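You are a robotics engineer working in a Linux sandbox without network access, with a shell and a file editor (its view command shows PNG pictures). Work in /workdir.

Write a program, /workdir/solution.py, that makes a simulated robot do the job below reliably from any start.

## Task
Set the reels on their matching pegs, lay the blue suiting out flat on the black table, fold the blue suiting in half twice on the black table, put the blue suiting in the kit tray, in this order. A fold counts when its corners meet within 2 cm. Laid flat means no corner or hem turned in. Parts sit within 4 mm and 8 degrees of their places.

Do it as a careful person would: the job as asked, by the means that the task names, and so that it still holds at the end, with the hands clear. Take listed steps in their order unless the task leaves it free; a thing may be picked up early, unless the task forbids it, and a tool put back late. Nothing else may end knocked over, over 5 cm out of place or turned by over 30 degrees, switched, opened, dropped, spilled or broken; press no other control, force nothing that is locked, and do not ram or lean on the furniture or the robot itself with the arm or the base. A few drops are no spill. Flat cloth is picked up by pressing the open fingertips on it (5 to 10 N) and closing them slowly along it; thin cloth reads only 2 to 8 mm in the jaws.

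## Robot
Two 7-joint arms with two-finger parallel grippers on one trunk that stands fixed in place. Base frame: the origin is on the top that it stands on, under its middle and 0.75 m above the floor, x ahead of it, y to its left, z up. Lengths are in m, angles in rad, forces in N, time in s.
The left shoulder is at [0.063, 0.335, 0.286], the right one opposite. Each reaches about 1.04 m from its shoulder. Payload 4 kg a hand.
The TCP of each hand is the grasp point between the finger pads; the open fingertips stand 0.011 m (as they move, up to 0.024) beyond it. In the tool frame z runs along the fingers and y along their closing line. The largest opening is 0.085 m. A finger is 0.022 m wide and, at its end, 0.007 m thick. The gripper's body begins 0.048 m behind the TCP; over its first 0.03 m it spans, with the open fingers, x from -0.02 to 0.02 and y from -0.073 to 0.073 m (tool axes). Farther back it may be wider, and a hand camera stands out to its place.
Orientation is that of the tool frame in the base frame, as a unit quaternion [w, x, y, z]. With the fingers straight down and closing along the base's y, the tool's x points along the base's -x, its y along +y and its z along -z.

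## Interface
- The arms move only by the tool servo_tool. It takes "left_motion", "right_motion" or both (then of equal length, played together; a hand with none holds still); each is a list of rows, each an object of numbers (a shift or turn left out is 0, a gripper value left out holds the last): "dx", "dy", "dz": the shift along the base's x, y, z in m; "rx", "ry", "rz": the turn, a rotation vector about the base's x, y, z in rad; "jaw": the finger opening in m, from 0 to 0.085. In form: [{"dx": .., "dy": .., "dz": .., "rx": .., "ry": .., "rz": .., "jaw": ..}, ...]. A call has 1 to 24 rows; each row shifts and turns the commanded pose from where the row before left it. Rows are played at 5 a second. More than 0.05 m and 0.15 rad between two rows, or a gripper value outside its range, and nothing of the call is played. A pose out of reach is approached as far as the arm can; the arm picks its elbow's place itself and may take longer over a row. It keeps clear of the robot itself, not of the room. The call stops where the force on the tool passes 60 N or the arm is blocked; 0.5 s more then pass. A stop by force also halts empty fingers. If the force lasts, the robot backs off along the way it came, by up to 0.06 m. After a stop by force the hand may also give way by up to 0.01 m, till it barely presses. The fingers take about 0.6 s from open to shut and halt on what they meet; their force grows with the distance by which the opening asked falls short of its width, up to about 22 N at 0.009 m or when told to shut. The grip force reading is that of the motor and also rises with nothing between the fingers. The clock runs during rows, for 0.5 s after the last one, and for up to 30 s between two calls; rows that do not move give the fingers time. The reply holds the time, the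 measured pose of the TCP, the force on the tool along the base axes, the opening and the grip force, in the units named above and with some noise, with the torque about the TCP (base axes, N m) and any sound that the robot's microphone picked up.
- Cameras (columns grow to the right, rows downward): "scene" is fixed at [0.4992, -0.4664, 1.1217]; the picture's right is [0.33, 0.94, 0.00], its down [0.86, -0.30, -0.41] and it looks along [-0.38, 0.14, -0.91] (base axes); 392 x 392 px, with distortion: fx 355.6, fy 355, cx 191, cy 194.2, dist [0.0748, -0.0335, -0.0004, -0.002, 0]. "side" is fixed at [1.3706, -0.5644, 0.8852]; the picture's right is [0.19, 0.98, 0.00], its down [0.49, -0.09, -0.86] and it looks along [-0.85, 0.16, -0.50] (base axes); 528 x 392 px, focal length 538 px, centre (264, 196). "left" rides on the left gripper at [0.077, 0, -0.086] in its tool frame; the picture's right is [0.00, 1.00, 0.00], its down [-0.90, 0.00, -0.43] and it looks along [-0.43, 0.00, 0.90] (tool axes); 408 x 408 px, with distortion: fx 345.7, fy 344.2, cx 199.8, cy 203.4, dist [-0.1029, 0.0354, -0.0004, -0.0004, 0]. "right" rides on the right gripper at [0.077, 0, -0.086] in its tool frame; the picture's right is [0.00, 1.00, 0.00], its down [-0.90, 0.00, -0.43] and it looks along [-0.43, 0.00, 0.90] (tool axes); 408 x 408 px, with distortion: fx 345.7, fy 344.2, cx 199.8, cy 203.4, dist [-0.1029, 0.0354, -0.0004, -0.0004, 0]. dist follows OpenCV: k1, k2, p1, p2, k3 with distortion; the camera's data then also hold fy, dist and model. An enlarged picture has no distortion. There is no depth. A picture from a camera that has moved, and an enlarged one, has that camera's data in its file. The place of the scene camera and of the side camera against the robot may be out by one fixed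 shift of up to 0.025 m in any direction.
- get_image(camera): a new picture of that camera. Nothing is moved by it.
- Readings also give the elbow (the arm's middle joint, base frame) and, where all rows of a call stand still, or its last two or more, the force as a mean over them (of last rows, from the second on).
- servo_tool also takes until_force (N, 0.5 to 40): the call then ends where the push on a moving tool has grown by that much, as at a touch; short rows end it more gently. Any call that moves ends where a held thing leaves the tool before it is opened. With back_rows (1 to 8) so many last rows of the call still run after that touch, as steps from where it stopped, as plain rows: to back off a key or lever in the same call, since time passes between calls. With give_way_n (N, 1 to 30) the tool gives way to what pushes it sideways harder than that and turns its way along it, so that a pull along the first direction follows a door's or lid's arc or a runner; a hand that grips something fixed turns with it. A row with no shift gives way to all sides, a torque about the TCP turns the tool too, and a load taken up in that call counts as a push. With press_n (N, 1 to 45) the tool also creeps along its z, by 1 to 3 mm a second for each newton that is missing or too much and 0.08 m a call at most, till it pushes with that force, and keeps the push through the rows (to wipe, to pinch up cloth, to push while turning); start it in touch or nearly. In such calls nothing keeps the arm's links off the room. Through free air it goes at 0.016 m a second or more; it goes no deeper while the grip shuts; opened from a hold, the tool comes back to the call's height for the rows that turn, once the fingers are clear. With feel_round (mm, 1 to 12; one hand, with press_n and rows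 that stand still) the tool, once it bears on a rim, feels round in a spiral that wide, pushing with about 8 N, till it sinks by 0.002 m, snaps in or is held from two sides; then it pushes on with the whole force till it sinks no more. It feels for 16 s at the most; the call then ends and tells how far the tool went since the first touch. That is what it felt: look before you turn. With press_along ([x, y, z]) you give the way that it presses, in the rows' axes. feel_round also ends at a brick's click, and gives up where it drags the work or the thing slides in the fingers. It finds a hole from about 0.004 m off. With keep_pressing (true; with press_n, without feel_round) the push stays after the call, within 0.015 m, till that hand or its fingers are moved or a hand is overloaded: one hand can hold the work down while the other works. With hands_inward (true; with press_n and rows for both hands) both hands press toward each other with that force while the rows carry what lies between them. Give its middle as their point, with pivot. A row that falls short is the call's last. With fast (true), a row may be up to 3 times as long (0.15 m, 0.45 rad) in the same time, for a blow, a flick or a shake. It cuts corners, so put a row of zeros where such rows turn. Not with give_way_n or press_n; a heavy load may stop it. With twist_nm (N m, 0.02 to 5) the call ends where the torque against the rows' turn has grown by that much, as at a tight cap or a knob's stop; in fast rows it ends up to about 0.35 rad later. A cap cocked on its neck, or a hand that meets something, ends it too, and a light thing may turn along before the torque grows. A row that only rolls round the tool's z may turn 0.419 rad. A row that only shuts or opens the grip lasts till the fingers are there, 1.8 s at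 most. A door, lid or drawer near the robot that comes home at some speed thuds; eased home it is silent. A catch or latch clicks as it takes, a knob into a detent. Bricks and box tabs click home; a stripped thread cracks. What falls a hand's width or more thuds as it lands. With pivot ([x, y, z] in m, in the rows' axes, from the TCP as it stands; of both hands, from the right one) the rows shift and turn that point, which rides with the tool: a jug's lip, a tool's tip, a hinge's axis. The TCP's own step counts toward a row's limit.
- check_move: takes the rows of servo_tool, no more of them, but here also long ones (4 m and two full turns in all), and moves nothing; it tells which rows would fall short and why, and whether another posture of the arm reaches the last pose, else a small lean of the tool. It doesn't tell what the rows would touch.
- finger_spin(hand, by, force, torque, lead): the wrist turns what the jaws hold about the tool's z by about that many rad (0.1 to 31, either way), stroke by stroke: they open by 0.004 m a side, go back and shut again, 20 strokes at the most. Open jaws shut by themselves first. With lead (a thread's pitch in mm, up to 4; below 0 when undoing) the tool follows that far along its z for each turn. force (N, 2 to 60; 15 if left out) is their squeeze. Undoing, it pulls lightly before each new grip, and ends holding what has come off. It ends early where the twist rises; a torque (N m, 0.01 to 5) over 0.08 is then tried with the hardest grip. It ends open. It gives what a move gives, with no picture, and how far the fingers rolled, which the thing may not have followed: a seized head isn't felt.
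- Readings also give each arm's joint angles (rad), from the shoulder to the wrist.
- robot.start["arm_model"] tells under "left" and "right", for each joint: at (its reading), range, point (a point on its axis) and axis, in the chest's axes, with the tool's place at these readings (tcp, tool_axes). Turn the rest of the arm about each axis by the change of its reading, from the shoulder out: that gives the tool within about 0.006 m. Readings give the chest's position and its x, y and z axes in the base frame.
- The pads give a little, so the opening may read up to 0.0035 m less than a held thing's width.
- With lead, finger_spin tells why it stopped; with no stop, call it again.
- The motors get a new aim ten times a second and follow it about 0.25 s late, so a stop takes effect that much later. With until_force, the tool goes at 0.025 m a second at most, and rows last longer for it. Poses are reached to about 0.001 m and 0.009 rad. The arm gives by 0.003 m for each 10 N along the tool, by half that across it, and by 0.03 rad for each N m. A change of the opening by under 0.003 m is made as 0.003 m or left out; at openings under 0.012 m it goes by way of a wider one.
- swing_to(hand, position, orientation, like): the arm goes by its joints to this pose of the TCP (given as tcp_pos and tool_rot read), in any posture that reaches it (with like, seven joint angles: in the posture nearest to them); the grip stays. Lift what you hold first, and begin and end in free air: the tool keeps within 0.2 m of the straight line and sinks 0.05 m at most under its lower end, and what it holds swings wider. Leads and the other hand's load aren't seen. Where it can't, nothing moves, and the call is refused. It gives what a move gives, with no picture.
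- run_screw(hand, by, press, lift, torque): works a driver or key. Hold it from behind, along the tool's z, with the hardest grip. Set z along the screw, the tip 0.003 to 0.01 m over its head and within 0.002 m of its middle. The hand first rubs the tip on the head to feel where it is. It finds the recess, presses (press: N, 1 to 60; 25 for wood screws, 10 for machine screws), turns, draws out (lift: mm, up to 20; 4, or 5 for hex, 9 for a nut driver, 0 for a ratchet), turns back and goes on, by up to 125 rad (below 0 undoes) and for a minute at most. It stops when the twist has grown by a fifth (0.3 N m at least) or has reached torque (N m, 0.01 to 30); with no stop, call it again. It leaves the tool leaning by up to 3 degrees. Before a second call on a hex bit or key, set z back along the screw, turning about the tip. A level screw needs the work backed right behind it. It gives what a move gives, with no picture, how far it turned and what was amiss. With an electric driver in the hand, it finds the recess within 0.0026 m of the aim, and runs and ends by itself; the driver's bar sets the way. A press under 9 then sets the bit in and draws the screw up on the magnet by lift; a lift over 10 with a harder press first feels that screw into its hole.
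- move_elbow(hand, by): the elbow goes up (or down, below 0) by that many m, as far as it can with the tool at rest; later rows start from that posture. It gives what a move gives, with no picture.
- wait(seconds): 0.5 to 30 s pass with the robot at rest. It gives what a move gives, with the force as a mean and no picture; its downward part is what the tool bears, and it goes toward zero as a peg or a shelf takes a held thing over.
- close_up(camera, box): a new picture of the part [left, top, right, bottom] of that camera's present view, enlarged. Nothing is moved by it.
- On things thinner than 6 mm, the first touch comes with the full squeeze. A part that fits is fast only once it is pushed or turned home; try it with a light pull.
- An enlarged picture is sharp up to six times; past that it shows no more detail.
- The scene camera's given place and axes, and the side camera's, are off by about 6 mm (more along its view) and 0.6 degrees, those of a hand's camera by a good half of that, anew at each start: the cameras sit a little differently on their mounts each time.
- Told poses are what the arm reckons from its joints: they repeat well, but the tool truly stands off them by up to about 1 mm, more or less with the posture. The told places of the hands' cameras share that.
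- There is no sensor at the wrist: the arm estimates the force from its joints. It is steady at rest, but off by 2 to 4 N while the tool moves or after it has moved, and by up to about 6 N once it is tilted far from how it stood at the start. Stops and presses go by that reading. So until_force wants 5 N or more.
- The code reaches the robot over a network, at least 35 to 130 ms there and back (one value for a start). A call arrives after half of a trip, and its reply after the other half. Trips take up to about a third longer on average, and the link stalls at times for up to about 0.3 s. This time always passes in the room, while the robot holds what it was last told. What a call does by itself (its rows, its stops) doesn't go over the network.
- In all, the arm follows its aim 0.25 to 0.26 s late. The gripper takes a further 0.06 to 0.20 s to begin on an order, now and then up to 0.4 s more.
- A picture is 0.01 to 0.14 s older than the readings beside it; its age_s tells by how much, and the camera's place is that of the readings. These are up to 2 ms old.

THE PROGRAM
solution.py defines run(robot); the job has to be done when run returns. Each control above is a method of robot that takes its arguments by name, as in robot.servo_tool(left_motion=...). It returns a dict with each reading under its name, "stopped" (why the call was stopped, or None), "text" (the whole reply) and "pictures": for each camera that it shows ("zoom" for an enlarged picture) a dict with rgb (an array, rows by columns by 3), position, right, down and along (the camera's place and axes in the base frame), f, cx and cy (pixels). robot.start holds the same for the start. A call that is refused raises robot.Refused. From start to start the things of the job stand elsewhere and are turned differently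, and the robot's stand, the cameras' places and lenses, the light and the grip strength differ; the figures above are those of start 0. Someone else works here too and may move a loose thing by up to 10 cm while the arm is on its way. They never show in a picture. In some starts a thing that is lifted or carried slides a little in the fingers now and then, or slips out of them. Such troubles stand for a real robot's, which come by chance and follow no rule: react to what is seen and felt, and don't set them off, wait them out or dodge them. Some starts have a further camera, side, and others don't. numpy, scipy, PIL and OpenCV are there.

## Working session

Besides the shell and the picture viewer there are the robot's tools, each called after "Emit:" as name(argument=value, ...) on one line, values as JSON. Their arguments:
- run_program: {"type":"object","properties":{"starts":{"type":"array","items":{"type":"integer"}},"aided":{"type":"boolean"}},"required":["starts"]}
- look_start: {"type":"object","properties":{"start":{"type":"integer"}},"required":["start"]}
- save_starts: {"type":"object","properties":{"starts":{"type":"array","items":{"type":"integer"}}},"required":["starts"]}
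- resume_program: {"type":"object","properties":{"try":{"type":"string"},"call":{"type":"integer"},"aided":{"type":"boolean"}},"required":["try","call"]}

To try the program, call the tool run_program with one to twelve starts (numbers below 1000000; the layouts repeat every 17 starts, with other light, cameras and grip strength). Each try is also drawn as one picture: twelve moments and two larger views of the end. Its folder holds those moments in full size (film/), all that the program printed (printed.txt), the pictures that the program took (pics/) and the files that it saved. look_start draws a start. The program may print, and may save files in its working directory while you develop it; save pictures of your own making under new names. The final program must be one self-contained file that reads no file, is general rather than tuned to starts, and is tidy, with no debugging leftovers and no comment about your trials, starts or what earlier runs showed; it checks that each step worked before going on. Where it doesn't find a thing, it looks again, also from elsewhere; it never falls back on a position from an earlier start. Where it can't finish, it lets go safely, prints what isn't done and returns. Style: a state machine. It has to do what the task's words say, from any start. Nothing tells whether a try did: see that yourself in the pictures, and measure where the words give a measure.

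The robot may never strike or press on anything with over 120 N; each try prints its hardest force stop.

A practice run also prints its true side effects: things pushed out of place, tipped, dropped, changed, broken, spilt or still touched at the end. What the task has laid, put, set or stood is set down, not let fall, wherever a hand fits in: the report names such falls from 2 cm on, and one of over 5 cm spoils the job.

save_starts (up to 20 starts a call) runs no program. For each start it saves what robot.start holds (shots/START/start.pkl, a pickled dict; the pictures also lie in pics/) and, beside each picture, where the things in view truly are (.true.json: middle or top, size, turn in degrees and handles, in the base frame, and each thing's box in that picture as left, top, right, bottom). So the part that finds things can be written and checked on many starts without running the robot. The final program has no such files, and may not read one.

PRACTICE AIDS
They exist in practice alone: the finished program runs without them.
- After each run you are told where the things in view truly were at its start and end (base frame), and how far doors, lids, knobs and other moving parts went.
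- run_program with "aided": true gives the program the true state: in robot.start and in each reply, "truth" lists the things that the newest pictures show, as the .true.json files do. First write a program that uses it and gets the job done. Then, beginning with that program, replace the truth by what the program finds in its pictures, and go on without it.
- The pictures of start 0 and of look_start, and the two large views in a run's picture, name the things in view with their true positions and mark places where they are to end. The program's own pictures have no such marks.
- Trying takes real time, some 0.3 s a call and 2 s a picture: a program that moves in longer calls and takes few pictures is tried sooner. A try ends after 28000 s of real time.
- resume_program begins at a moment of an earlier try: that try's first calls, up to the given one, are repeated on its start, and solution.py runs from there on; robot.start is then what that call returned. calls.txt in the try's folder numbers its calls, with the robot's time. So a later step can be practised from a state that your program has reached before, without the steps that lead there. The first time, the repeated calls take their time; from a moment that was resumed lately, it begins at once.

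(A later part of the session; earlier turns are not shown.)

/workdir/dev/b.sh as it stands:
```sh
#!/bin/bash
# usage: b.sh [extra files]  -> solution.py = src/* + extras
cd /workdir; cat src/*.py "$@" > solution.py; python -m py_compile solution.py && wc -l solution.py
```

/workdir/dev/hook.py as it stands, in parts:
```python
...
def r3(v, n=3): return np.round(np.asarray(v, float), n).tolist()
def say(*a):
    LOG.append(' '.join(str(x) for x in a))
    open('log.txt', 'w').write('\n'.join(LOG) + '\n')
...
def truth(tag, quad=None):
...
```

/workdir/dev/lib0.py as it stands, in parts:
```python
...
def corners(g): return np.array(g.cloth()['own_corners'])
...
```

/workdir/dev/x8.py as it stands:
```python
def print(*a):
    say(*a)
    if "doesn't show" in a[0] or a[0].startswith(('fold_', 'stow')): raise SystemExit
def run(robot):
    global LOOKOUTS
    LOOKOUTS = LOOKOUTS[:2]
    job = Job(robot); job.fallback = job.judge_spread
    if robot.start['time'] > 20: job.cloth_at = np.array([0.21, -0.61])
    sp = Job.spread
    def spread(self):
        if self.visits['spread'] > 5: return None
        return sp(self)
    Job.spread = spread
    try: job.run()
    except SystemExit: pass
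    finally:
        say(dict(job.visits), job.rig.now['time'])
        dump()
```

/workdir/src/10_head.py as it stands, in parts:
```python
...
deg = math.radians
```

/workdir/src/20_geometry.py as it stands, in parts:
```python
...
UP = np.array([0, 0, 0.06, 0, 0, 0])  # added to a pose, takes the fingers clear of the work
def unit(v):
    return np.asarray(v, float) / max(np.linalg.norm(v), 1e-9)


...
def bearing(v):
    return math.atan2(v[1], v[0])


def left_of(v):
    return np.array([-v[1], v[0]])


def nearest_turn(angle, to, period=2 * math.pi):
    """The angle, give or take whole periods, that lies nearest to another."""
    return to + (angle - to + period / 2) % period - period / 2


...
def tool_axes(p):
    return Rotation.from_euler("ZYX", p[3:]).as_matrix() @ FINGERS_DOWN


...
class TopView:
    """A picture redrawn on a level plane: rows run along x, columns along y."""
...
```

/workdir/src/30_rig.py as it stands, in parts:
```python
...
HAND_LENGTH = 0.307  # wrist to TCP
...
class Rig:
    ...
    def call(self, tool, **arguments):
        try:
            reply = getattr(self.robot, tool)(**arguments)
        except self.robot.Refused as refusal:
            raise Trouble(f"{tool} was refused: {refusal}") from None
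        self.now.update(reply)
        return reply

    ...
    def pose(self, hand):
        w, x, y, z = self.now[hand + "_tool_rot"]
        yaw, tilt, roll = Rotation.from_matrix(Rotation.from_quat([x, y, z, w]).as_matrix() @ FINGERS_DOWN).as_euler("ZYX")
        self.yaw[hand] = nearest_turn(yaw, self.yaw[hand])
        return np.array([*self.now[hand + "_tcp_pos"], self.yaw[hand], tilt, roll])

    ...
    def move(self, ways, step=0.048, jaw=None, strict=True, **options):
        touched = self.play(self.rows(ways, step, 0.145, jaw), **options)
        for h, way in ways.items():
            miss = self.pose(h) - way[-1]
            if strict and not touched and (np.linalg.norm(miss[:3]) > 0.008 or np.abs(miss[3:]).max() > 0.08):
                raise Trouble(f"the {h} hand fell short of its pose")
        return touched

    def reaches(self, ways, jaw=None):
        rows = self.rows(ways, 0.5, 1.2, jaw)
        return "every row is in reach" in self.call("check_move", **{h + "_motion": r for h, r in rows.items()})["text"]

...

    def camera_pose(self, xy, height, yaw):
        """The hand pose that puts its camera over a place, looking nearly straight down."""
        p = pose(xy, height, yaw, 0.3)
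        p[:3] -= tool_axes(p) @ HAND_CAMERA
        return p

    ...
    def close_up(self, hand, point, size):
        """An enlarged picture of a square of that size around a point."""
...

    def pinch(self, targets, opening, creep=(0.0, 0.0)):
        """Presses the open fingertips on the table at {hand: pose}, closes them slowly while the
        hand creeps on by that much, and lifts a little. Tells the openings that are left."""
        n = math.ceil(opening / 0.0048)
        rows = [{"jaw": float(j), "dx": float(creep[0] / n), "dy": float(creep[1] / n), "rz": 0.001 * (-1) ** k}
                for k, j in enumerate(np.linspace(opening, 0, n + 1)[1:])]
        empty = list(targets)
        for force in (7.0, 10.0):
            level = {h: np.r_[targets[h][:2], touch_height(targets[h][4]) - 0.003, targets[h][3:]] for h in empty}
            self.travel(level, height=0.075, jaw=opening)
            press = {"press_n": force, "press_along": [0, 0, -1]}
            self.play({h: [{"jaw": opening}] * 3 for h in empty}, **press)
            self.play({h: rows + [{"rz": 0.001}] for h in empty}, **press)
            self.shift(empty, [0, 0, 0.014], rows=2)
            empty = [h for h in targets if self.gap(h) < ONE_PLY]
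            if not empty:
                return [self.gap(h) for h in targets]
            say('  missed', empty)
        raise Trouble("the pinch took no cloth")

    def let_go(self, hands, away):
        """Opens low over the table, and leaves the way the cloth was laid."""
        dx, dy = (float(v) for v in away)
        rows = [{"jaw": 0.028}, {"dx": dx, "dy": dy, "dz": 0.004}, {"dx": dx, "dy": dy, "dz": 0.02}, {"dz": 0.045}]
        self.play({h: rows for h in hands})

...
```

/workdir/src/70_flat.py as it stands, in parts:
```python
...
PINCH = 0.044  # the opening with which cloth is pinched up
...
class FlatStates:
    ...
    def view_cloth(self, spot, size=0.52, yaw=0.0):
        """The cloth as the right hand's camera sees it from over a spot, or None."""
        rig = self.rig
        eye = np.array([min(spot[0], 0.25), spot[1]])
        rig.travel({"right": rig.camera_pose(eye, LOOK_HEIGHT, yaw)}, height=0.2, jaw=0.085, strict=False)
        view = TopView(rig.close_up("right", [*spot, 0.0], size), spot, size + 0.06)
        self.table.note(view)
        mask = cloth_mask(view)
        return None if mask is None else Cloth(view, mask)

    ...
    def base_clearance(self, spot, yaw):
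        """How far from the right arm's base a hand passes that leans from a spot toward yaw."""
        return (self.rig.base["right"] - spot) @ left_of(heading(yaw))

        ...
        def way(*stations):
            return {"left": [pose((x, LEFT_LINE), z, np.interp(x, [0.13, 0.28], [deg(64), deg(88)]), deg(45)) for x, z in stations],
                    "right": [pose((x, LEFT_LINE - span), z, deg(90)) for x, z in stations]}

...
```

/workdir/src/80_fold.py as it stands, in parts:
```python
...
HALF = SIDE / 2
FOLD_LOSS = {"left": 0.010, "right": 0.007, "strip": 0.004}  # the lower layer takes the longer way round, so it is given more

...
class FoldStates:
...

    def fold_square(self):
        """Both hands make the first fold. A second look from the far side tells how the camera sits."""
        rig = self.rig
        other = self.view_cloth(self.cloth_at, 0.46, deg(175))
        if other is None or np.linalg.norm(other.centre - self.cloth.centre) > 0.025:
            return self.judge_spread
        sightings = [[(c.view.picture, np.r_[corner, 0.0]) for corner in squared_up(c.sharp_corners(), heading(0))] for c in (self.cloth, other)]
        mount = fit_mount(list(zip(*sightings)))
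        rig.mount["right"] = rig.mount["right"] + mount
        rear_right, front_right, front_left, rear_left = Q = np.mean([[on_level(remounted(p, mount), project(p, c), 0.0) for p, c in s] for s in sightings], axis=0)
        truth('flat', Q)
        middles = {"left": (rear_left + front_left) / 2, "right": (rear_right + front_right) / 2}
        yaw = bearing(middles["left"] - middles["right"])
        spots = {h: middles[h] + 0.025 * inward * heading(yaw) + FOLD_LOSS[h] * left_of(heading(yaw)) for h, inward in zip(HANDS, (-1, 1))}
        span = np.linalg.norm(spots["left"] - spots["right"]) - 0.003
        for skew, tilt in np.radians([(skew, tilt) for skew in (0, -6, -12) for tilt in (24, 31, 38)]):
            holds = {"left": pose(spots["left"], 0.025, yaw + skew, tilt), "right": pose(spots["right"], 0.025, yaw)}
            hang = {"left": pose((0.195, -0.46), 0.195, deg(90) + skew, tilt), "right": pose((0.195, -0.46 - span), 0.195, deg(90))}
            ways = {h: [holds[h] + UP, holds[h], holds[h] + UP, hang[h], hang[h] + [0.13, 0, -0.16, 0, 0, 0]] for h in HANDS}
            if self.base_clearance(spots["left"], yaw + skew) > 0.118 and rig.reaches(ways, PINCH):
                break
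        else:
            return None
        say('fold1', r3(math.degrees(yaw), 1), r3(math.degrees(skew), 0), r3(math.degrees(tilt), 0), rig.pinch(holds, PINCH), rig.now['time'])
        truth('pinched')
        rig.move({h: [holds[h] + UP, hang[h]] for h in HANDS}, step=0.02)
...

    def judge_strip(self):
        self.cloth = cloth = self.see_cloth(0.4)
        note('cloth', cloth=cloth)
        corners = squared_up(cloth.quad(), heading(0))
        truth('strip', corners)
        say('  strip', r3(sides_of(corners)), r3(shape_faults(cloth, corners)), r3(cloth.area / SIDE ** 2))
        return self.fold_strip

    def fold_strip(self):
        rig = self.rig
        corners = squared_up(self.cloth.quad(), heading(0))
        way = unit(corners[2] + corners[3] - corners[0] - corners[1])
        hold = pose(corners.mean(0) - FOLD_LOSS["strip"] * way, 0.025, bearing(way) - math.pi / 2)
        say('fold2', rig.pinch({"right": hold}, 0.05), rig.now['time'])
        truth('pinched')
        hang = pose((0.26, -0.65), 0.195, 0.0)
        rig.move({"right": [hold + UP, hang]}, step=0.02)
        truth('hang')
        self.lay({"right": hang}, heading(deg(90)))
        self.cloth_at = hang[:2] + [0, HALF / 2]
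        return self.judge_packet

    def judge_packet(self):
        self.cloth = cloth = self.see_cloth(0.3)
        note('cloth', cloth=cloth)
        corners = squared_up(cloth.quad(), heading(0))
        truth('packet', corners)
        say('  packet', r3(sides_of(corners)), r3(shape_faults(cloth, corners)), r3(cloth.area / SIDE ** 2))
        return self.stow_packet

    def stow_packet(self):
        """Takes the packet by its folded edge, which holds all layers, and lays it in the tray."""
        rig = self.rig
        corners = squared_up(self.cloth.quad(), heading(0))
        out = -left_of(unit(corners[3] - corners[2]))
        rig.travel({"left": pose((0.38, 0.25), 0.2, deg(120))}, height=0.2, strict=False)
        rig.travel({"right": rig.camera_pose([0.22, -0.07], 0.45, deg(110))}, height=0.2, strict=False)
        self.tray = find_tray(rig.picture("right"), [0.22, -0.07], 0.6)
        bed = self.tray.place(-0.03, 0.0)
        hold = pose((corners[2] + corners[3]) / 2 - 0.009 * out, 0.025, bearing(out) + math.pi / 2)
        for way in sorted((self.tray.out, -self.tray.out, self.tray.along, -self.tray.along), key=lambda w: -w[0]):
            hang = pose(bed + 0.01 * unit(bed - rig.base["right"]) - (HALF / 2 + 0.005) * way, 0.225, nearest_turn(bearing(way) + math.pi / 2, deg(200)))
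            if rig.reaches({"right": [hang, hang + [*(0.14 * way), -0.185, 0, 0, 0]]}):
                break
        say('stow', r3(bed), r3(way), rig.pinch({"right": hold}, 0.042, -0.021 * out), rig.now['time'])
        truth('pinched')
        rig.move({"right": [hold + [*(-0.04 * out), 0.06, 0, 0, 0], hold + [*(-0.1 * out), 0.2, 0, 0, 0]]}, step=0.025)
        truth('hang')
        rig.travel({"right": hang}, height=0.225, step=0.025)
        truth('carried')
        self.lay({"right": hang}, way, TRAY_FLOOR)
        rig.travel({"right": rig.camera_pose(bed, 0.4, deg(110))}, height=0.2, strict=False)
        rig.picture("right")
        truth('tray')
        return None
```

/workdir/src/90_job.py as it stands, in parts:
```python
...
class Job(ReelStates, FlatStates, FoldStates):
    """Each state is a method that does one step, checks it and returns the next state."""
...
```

Emit:
resume_program(try="031_start2", call=32, aided=true)

```text
start 2: the program ran to its end; ended at 168 s after 43 calls; force stops 0; side effects: none; picture: runs/035_start2/film.png
truly, at the start (base frame, m): kit tray middle [0.221, -0.154, 0.02], turned 89.0 degrees; cream thread reel middle [0.292, -0.105, 0.031], turned 89.0 degrees; teal thread reel middle [0.283, -0.21, 0.031], turned 89.0 degrees; orange thread reel middle [0.201, -0.196, 0.031], turned 89.0 degrees; purple thread reel middle [0.21, -0.098, 0.031], turned 89.0 degrees; blue suiting middle [0.09, -0.758, 0.013], its own corners [[0.03, -0.821, 0.004], [0.01, -0.695, 0.014], [0.05, -0.722, 0.02], [0.215, -0.829, 0.0]], 32% lying open; black table top [-0.057, -0.129, 0.0], turned 90.0 degrees; kit tray top [0.252, -0.155, 0.005], turned 89.0 degrees
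truly, at the end (base frame, m): kit tray middle [0.221, -0.154, 0.02], turned 89.0 degrees; cream thread reel middle [0.302, -0.099, 0.031], turned 101.0 degrees; teal thread reel middle [0.291, -0.217, 0.031], turned 79.0 degrees; orange thread reel middle [0.204, -0.196, 0.031], turned 86.0 degrees; purple thread reel middle [0.21, -0.098, 0.031], turned 89.0 degrees; blue suiting middle [0.245, -0.152, 0.023], its own corners [[0.173, -0.116, 0.046], [0.178, -0.135, 0.005], [0.17, -0.132, 0.005], [0.224, -0.135, 0.005]], 16% lying open; black table top [-0.057, -0.129, 0.0], turned 90.0 degrees; kit tray top [0.252, -0.155, 0.005], turned 89.0 degrees; narrow cloth offcut middle [-0.065, -0.171, 0.001], its own corners [[0.006, -0.225, 0.001], [-0.049, -0.122, 0.002], [-0.132, -0.151, 0.0], [-0.134, -0.205, 0.012]], 100% lying open
```

```bash
cd /workdir && r=$(ls -d runs/* | tail -1) && cat $r/log.txt
```

```text
look 1 open 0.98 top 0.008 [[70, -754, 7], [360, -721, 1], [331, -437, 0], [37, -464, 0]]
  quad [0.292, 0.289, 0.296, 0.292] [0.008, 0.007, 0.009] area 0.973 margin 0.016
  FLAT
   T flat [[70, -754, 7], [360, -721, 1], [331, -437, 0], [37, -464, 0]] open 0.98 top 0.008 seen-true [[1, -2], [-3, -1], [0, -2], [3, 1]]
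fold1 95.7 -6.0 24.0 [0.002, 0.002] 94.7
   T pinched [[95, -761, 6], [339, -726, 1], [305, -433, 0], [45, -471, 0]] open 0.87 top 0.023 
   T hang [[194, -731, 60], [208, -725, 41], [204, -429, 37], [188, -441, 37]] open 0.1 top 0.184 R [14, 6, -19] L [16, 12, 0]
   T laid [[210, -731, 9], [266, -710, 0], [225, -430, 0], [191, -444, 0]] open 0.44 top 0.022 R [56, 21, -9] L [34, 14, 0]
look 3 open 0.48 top 0.02 [[209, -728, 13], [265, -712, 0], [225, -430, 0], [191, -444, 0]]
   T strip [[209, -728, 13], [265, -712, 0], [225, -430, 0], [191, -444, 0]] open 0.48 top 0.02 R [56, 16, -13] L [34, 14, 0]
  strip [0.134, 0.293, 0.144, 0.302] [0.014, 0.003, 0.004] 0.468
fold2 [0.002] 118.0
   T pinched [[207, -711, 11], [262, -697, 0], [230, -447, 0], [196, -457, 0]] open 0.43 top 0.044 
   T hang [[196, -672, 43], [242, -654, 38], [236, -647, 19], [210, -620, 39]] open 0.1 top 0.189 rel [[-25, -24, 8], [21, -6, 3], [15, 1, -16], [-11, 28, 4]] max 54
   T laid [[199, -648, 14], [252, -638, 1], [248, -643, 0], [220, -609, 4]] open 0.26 top 0.041 rel [[-31, -14, 9], [22, -4, -4], [18, -8, -5], [-10, 26, -1]] max 55
look 4 open 0.27 top 0.026 [[198, -647, 14], [252, -637, 1], [250, -645, 0], [220, -612, 3]]
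   T packet [[198, -647, 14], [252, -637, 1], [250, -645, 0], [220, -612, 3]] open 0.27 top 0.026 rel [[-32, -12, 10], [22, -2, -4], [20, -10, -4], [-10, 23, -2]] max 56
  packet [0.163, 0.154, 0.147, 0.15] [0.027, 0.005, 0.017] 0.262
stow [0.25, -0.154] [1.0, -0.0] [0.002] 150.7
   T pinched [[193, -651, 13], [249, -641, 1], [246, -652, 0], [218, -617, 7]] open 0.25 top 0.045 rel [[-34, -11, 8], [22, -1, -4], [20, -12, -5], [-8, 23, 2]] max 58
   T hang [[210, -622, 68], [247, -599, 58], [256, -614, 48], [237, -607, 86]] open 0.08 top 0.224 rel [[-28, -12, 3], [10, 12, -7], [18, -4, -17], [0, 4, 21]] max 50
   T carried [[178, -85, 70], [194, -134, 56], [185, -137, 44], [207, -120, 72]] open 0.08 top 0.221 rel [[-13, 34, 10], [3, -15, -4], [-6, -18, -16], [16, -1, 12]] max 58
   T laid [[175, -118, 48], [181, -137, 5], [170, -132, 5], [225, -135, 5]] open 0.16 top 0.074 rel [[-13, 12, 32], [-7, -6, -11], [-18, -2, -11], [37, -4, -11]] max 68
   T tray [[173, -116, 46], [178, -135, 5], [170, -132, 5], [224, -135, 5]] open 0.16 top 0.074 rel [[-13, 14, 31], [-8, -6, -10], [-16, -2, -10], [38, -6, -10]] max 68
not done: set the reels on their pegs; lay the suiting flat; fold it twice; put it in the tray
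{'judge_spread': 1, 'fold_square': 1, 'judge_strip': 1, 'fold_strip': 1, 'judge_packet': 1, 'stow_packet': 1} 167.7
```

```bash
cd /workdir
python - <<'E'
def sub(f,a,b):
    s=open(f).read(); assert s.count(a)==1,(f,a,s.count(a)); open(f,'w').write(s.replace(a,b))
f='src/80_fold.py'
sub(f,'FOLD_LOSS = {"left": 0.010, "right": 0.007, "strip": 0.004}','FOLD_LOSS = 0.003')
sub(f,'''    def fold_square(self):''','''    def fold_way(self, y, yaw, tilt=0.0):
        """A hand's poses for laying a fold. The table's edge sweeps the hems back, so none gets under."""
        stations = [(-0.01, 0.19), (0.04, 0.18), (0.04, 0.11), (-0.04, 0.085), (-0.1, 0.05), (-0.135, 0.033)]
        return [pose((self.table.front + x, y), z, yaw, tilt) for x, z in stations]

    def fold(self, holds, ways):
        rig = self.rig
        rig.move({h: [holds[h] + UP, np.r_[holds[h][:2], 0.19, holds[h][3:]], ways[h][0]] for h in holds}, step=0.03)
        truth('hang')
        rig.move({h: ways[h][1:] for h in holds}, step=0.022)
        truth('laid')
        rig.let_go(list(holds), (-0.012, 0.0))
        self.cloth_at = np.array([self.table.front - 0.085, np.mean([way[0][1] for way in ways.values()])])

    def fold_square(self):''')
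sub(f,"+ FOLD_LOSS[h] * left_of","- FOLD_LOSS * left_of")
s=open(f).read()
a=s.index("            hang = {\"left\": pose((0.195"); b=s.index("    def judge_strip")
s=s[:a]+'''            ways = {"left": self.fold_way(-0.43, deg(90) + skew, tilt), "right": self.fold_way(-0.43 - span, deg(90))}
            if self.base_clearance(spots["left"], yaw + skew) > 0.118 and rig.reaches({h: [p + UP, p, p + UP, *ways[h]] for h, p in holds.items()}, PINCH):
                break
        else:
            return None
        say('fold1', r3(math.degrees(yaw), 1), r3(math.degrees(skew), 0), r3(math.degrees(tilt), 0), rig.pinch(holds, PINCH, force=9.0), rig.now['time'])
        truth('pinched')
        self.fold(holds, ways)
        return self.judge_strip

'''+s[b:]
a=s.index("        hold = pose(corners.mean(0) - FOLD_LOSS"); b=s.index("    def judge_packet")
s=s[:a]+'''        hold = pose(corners.mean(0) - FOLD_LOSS * way, 0.025, bearing(way) - math.pi / 2)
        say('fold2', rig.pinch({"right": hold}, 0.055, force=9.0), rig.now['time'])
        truth('pinched')
        self.fold({"right": hold}, {"right": self.fold_way(-0.56, deg(90))})
        return self.judge_packet

'''+s[b:]
s=s.replace("out = -left_of(unit(corners[3] - corners[2]))","out = -left_of(unit(corners[0] - corners[3]))").replace("(corners[2] + corners[3]) / 2 - 0.009 * out, 0.025, bearing(out) + math.pi / 2)","(corners[0] + corners[3]) / 2 - 0.009 * out, 0.025, nearest_turn(bearing(out) - math.pi / 2, deg(90)))")
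s=s.replace("key=lambda w: -w[0]):","key=lambda w: w[0]):").replace("nearest_turn(bearing(way) + math.pi / 2, deg(200))","nearest_turn(bearing(way) - math.pi / 2, deg(220))")
open(f,'w').write(s)
sub('src/30_rig.py',"def pinch(self, targets, opening, creep=(0.0, 0.0)):","def pinch(self, targets, opening, creep=(0.0, 0.0), force=7.0):")
sub('src/30_rig.py',"for force in (7.0, 10.0):","for force in (force, 10.0):")
sub('dev/x8.py',"    try: job.run()","    Job.stow_packet = lambda self: (_ for _ in ()).throw(SystemExit)\n    try: job.run()")
E
dev/b.sh dev/hook.py dev/x8.py
```

```text
1266 solution.py
```

Emit:
resume_program(try="035_start2", call=32, aided=true)

```text
start 2: the program ran to its end; ended at 137 s after 28 calls; force stops 0; side effects: none; picture: runs/036_start2/film.png
truly, at the start (base frame, m): kit tray middle [0.221, -0.154, 0.02], turned 89.0 degrees; cream thread reel middle [0.292, -0.105, 0.031], turned 89.0 degrees; teal thread reel middle [0.283, -0.21, 0.031], turned 89.0 degrees; orange thread reel middle [0.201, -0.196, 0.031], turned 89.0 degrees; purple thread reel middle [0.21, -0.098, 0.031], turned 89.0 degrees; blue suiting middle [0.09, -0.758, 0.013], its own corners [[0.03, -0.821, 0.004], [0.01, -0.695, 0.014], [0.05, -0.722, 0.02], [0.215, -0.829, 0.0]], 32% lying open; black table top [-0.057, -0.129, 0.0], turned 90.0 degrees; kit tray top [0.252, -0.155, 0.005], turned 89.0 degrees
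truly, at the end (base frame, m): kit tray middle [0.221, -0.154, 0.02], turned 89.0 degrees; cream thread reel middle [0.292, -0.105, 0.031], turned 89.0 degrees; teal thread reel middle [0.283, -0.21, 0.031], turned 89.0 degrees; orange thread reel middle [0.201, -0.196, 0.031], turned 89.0 degrees; purple thread reel middle [0.21, -0.098, 0.031], turned 89.0 degrees; blue suiting middle [0.29, -0.558, 0.004], its own corners [[0.355, -0.491, 0.001], [0.359, -0.509, 0.003], [0.347, -0.472, 0.0], [0.376, -0.492, 0.0]], 28% lying open; black table top [-0.057, -0.129, 0.0], turned 90.0 degrees; kit tray top [0.252, -0.155, 0.005], turned 89.0 degrees
```

```bash
cd /workdir && r=$(ls -d runs/* | tail -1) && cat $r/log.txt
```

```text
look 1 open 0.98 top 0.008 [[70, -754, 7], [360, -721, 1], [331, -437, 0], [37, -464, 0]]
  quad [0.292, 0.289, 0.296, 0.292] [0.008, 0.007, 0.009] area 0.973 margin 0.016
  FLAT
   T flat [[70, -754, 7], [360, -721, 1], [331, -437, 0], [37, -464, 0]] open 0.98 top 0.008 seen-true [[2, -1], [-3, -1], [0, -2], [3, 1]]
fold1 95.8 -6.0 31.0 [0.0016, 0.0016] 95.6
   T pinched [[91, -755, 8], [333, -734, 1], [317, -440, 0], [59, -464, 0]] open 0.86 top 0.029 
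   T hang [[343, -694, 40], [368, -703, 54], [378, -411, 33], [349, -408, 34]] open 0.11 top 0.18 R [25, -9, 14] L [29, -3, -1]
   T laid [[363, -697, 0], [346, -706, 2], [369, -411, 1], [364, -404, 0]] open 0.47 top 0.023 R [-17, -9, 2] L [5, -7, 1]
look 3 open 0.5 top 0.017 [[364, -697, 0], [347, -705, 2], [369, -411, 1], [364, -404, 0]]
   T strip [[364, -697, 0], [347, -705, 2], [369, -411, 1], [364, -404, 0]] open 0.5 top 0.017 R [-17, -8, 2] L [5, -7, 1]
  strip [0.145, 0.307, 0.148, 0.288] [0.014, 0.002, 0.016] 0.493
fold2 [0.0024] 123.1
   T pinched [[365, -671, 0], [350, -676, 2], [371, -428, 1], [365, -416, 0]] open 0.43 top 0.035 
   T hang [[375, -493, 43], [390, -519, 38], [350, -480, 44], [363, -493, 21]] open 0.08 top 0.181 rel [[6, 3, 6], [20, -23, 2], [-20, 16, 8], [-6, 3, -16]] max 56
   T laid [[355, -492, 1], [358, -509, 3], [347, -472, 0], [376, -492, 0]] open 0.26 top 0.044 rel [[-4, -1, 0], [-1, -18, 2], [-12, 19, -1], [17, -1, -1]] max 38
look 4 open 0.28 top 0.026 [[355, -491, 1], [359, -509, 3], [347, -472, 0], [376, -492, 0]]
   T packet [[355, -491, 1], [359, -509, 3], [347, -472, 0], [376, -492, 0]] open 0.28 top 0.026 rel [[-4, 0, 0], [0, -18, 2], [-12, 19, -1], [17, -1, -1]] max 39
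  packet [0.158, 0.17, 0.166, 0.139] [0.024, 0.001, 0.01] 0.273
{'judge_spread': 1, 'fold_square': 1, 'judge_strip': 1, 'fold_strip': 1, 'judge_packet': 1, '<lambda>': 1} 136.9
```

```bash
cd /workdir && awk '{print $4}' runs/033_start1/calls.txt | uniq -c | tail -22 | tr '\n' ';'; python - <<'E'
import pickle,numpy as np
L=pickle.load(open('runs/033_start1/log.pkl','rb'))
for e in L[7:13]: print(e['n'],e['tcp'],e.get('holds'))
E
```

```text
      7 servo_tool;      1 close_up;     36 check_move;      3 servo_tool;      1 close_up;     36 check_move;      3 servo_tool;      1 close_up;     36 check_move;      3 servo_tool;      1 close_up;     36 check_move;      3 servo_tool;      1 close_up;     36 check_move;      3 servo_tool;      1 close_up;     36 check_move;      3 servo_tool;      1 close_up;     36 check_move;      2 servo_tool;154 {'left': ([0.3746, -0.4848, 0.0333], [-0.277, -0.639, 0.666, -0.269], 0.0024), 'right': ([0.2885, -0.6135, 0.4142], [-0.147, 0.003, 0.989, -0.002], 0.0853)} None
162 {'left': ([0.4002, -0.2702, 0.1998], [-0.22, -0.645, 0.703, -0.202], 0.0444), 'right': ([0.2878, -0.6039, 0.4139], [-0.15, 0.001, 0.989, 0.001], 0.0853)} {'left': array([ 0.27650461, -0.46941096,  0.025     ,  1.01229097,  0.66322512,
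        0.        ]), 'right': array([ 0.14524928, -0.61558026,  0.025     ,  0.85160541,  0.        ,
        0.        ])}
174 {'left': ([0.3755, -0.4846, 0.0329], [-0.274, -0.642, 0.666, -0.263], 0.002), 'right': ([0.2886, -0.6126, 0.4147], [-0.151, 0.001, 0.988, -0.001], 0.0853)} None
182 {'left': ([0.3998, -0.2701, 0.2], [-0.223, -0.646, 0.701, -0.204], 0.044), 'right': ([0.2755, -0.5734, 0.4139], [-0.15, -0.002, 0.989, 0.001], 0.0853)} {'right': array([ 0.13396294, -0.67632047,  0.        ,  2.38870533,  0.        ,
        0.        ])}
222 {'left': ([0.3997, -0.2701, 0.1999], [-0.223, -0.646, 0.701, -0.204], 0.044), 'right': ([0.2959, -0.5743, 0.4149], [-0.15, 0.001, 0.989, -0.002], 0.0848)} {'right': array([ 0.13415492, -0.67620367,  0.        ,  2.39650845,  0.        ,
        0.        ])}
262 {'left': ([0.3997, -0.2702, 0.1999], [-0.223, -0.646, 0.701, -0.204], 0.044), 'right': ([0.2941, -0.5738, 0.4153], [-0.148, -0.001, 0.989, -0.003], 0.0853)} {'right': array([ 0.13450023, -0.67656783,  0.        ,  2.40872872,  0.        ,
        0.        ])}
```

View /workdir/runs/033_start1/film.png

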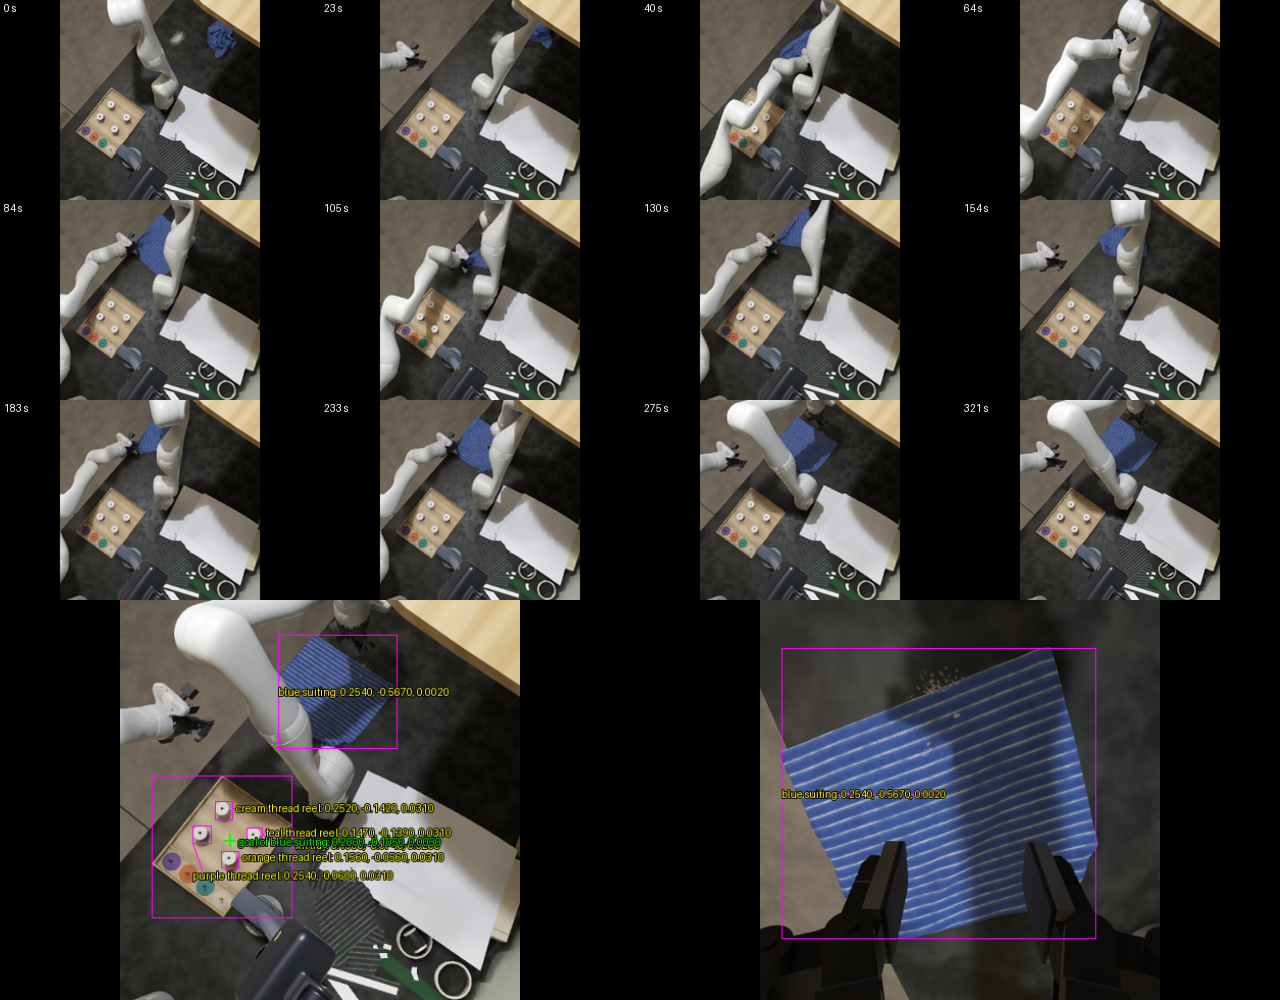

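```bash
cd /workdir
python - <<'E'
def sub(f,a,b):
    s=open(f).read(); assert s.count(a)==1,(f,a,s.count(a)); open(f,'w').write(s.replace(a,b))
sub('src/80_fold.py','FOLD_LOSS = 0.003','FOLD_LOSS = 0.0')
sub('src/30_rig.py','''    def camera_pose(self''','''    def raise_elbow(self, hand):
        """An elbow wanders sideways over many moves, which takes the arm toward its limits."""
        p = self.pose(hand)
        wrist = p[:3] - HAND_LENGTH * tool_axes(p)[:, 2]
        aside = (self.now[hand + "_elbow"] - self.shoulder[hand])[:2] @ left_of(unit((wrist - self.shoulder[hand])[:2]))
        if abs(aside) > 0.08:
            with suppress(Trouble):
                self.call("move_elbow", hand=hand, by=0.2)
            say('  elbow', hand, r3(aside), '->', r3((self.now[hand + "_elbow"] - self.shoulder[hand])[:2] @ left_of(unit((wrist - self.shoulder[hand])[:2]))))

    def camera_pose(self''')
sub('src/70_flat.py','''        view = TopView(rig.close_up("right", [*spot''','''        rig.raise_elbow("right")
        view = TopView(rig.close_up("right", [*spot''')
E
dev/b.sh dev/hook.py dev/x8.py
```

```text
1277 solution.py
```

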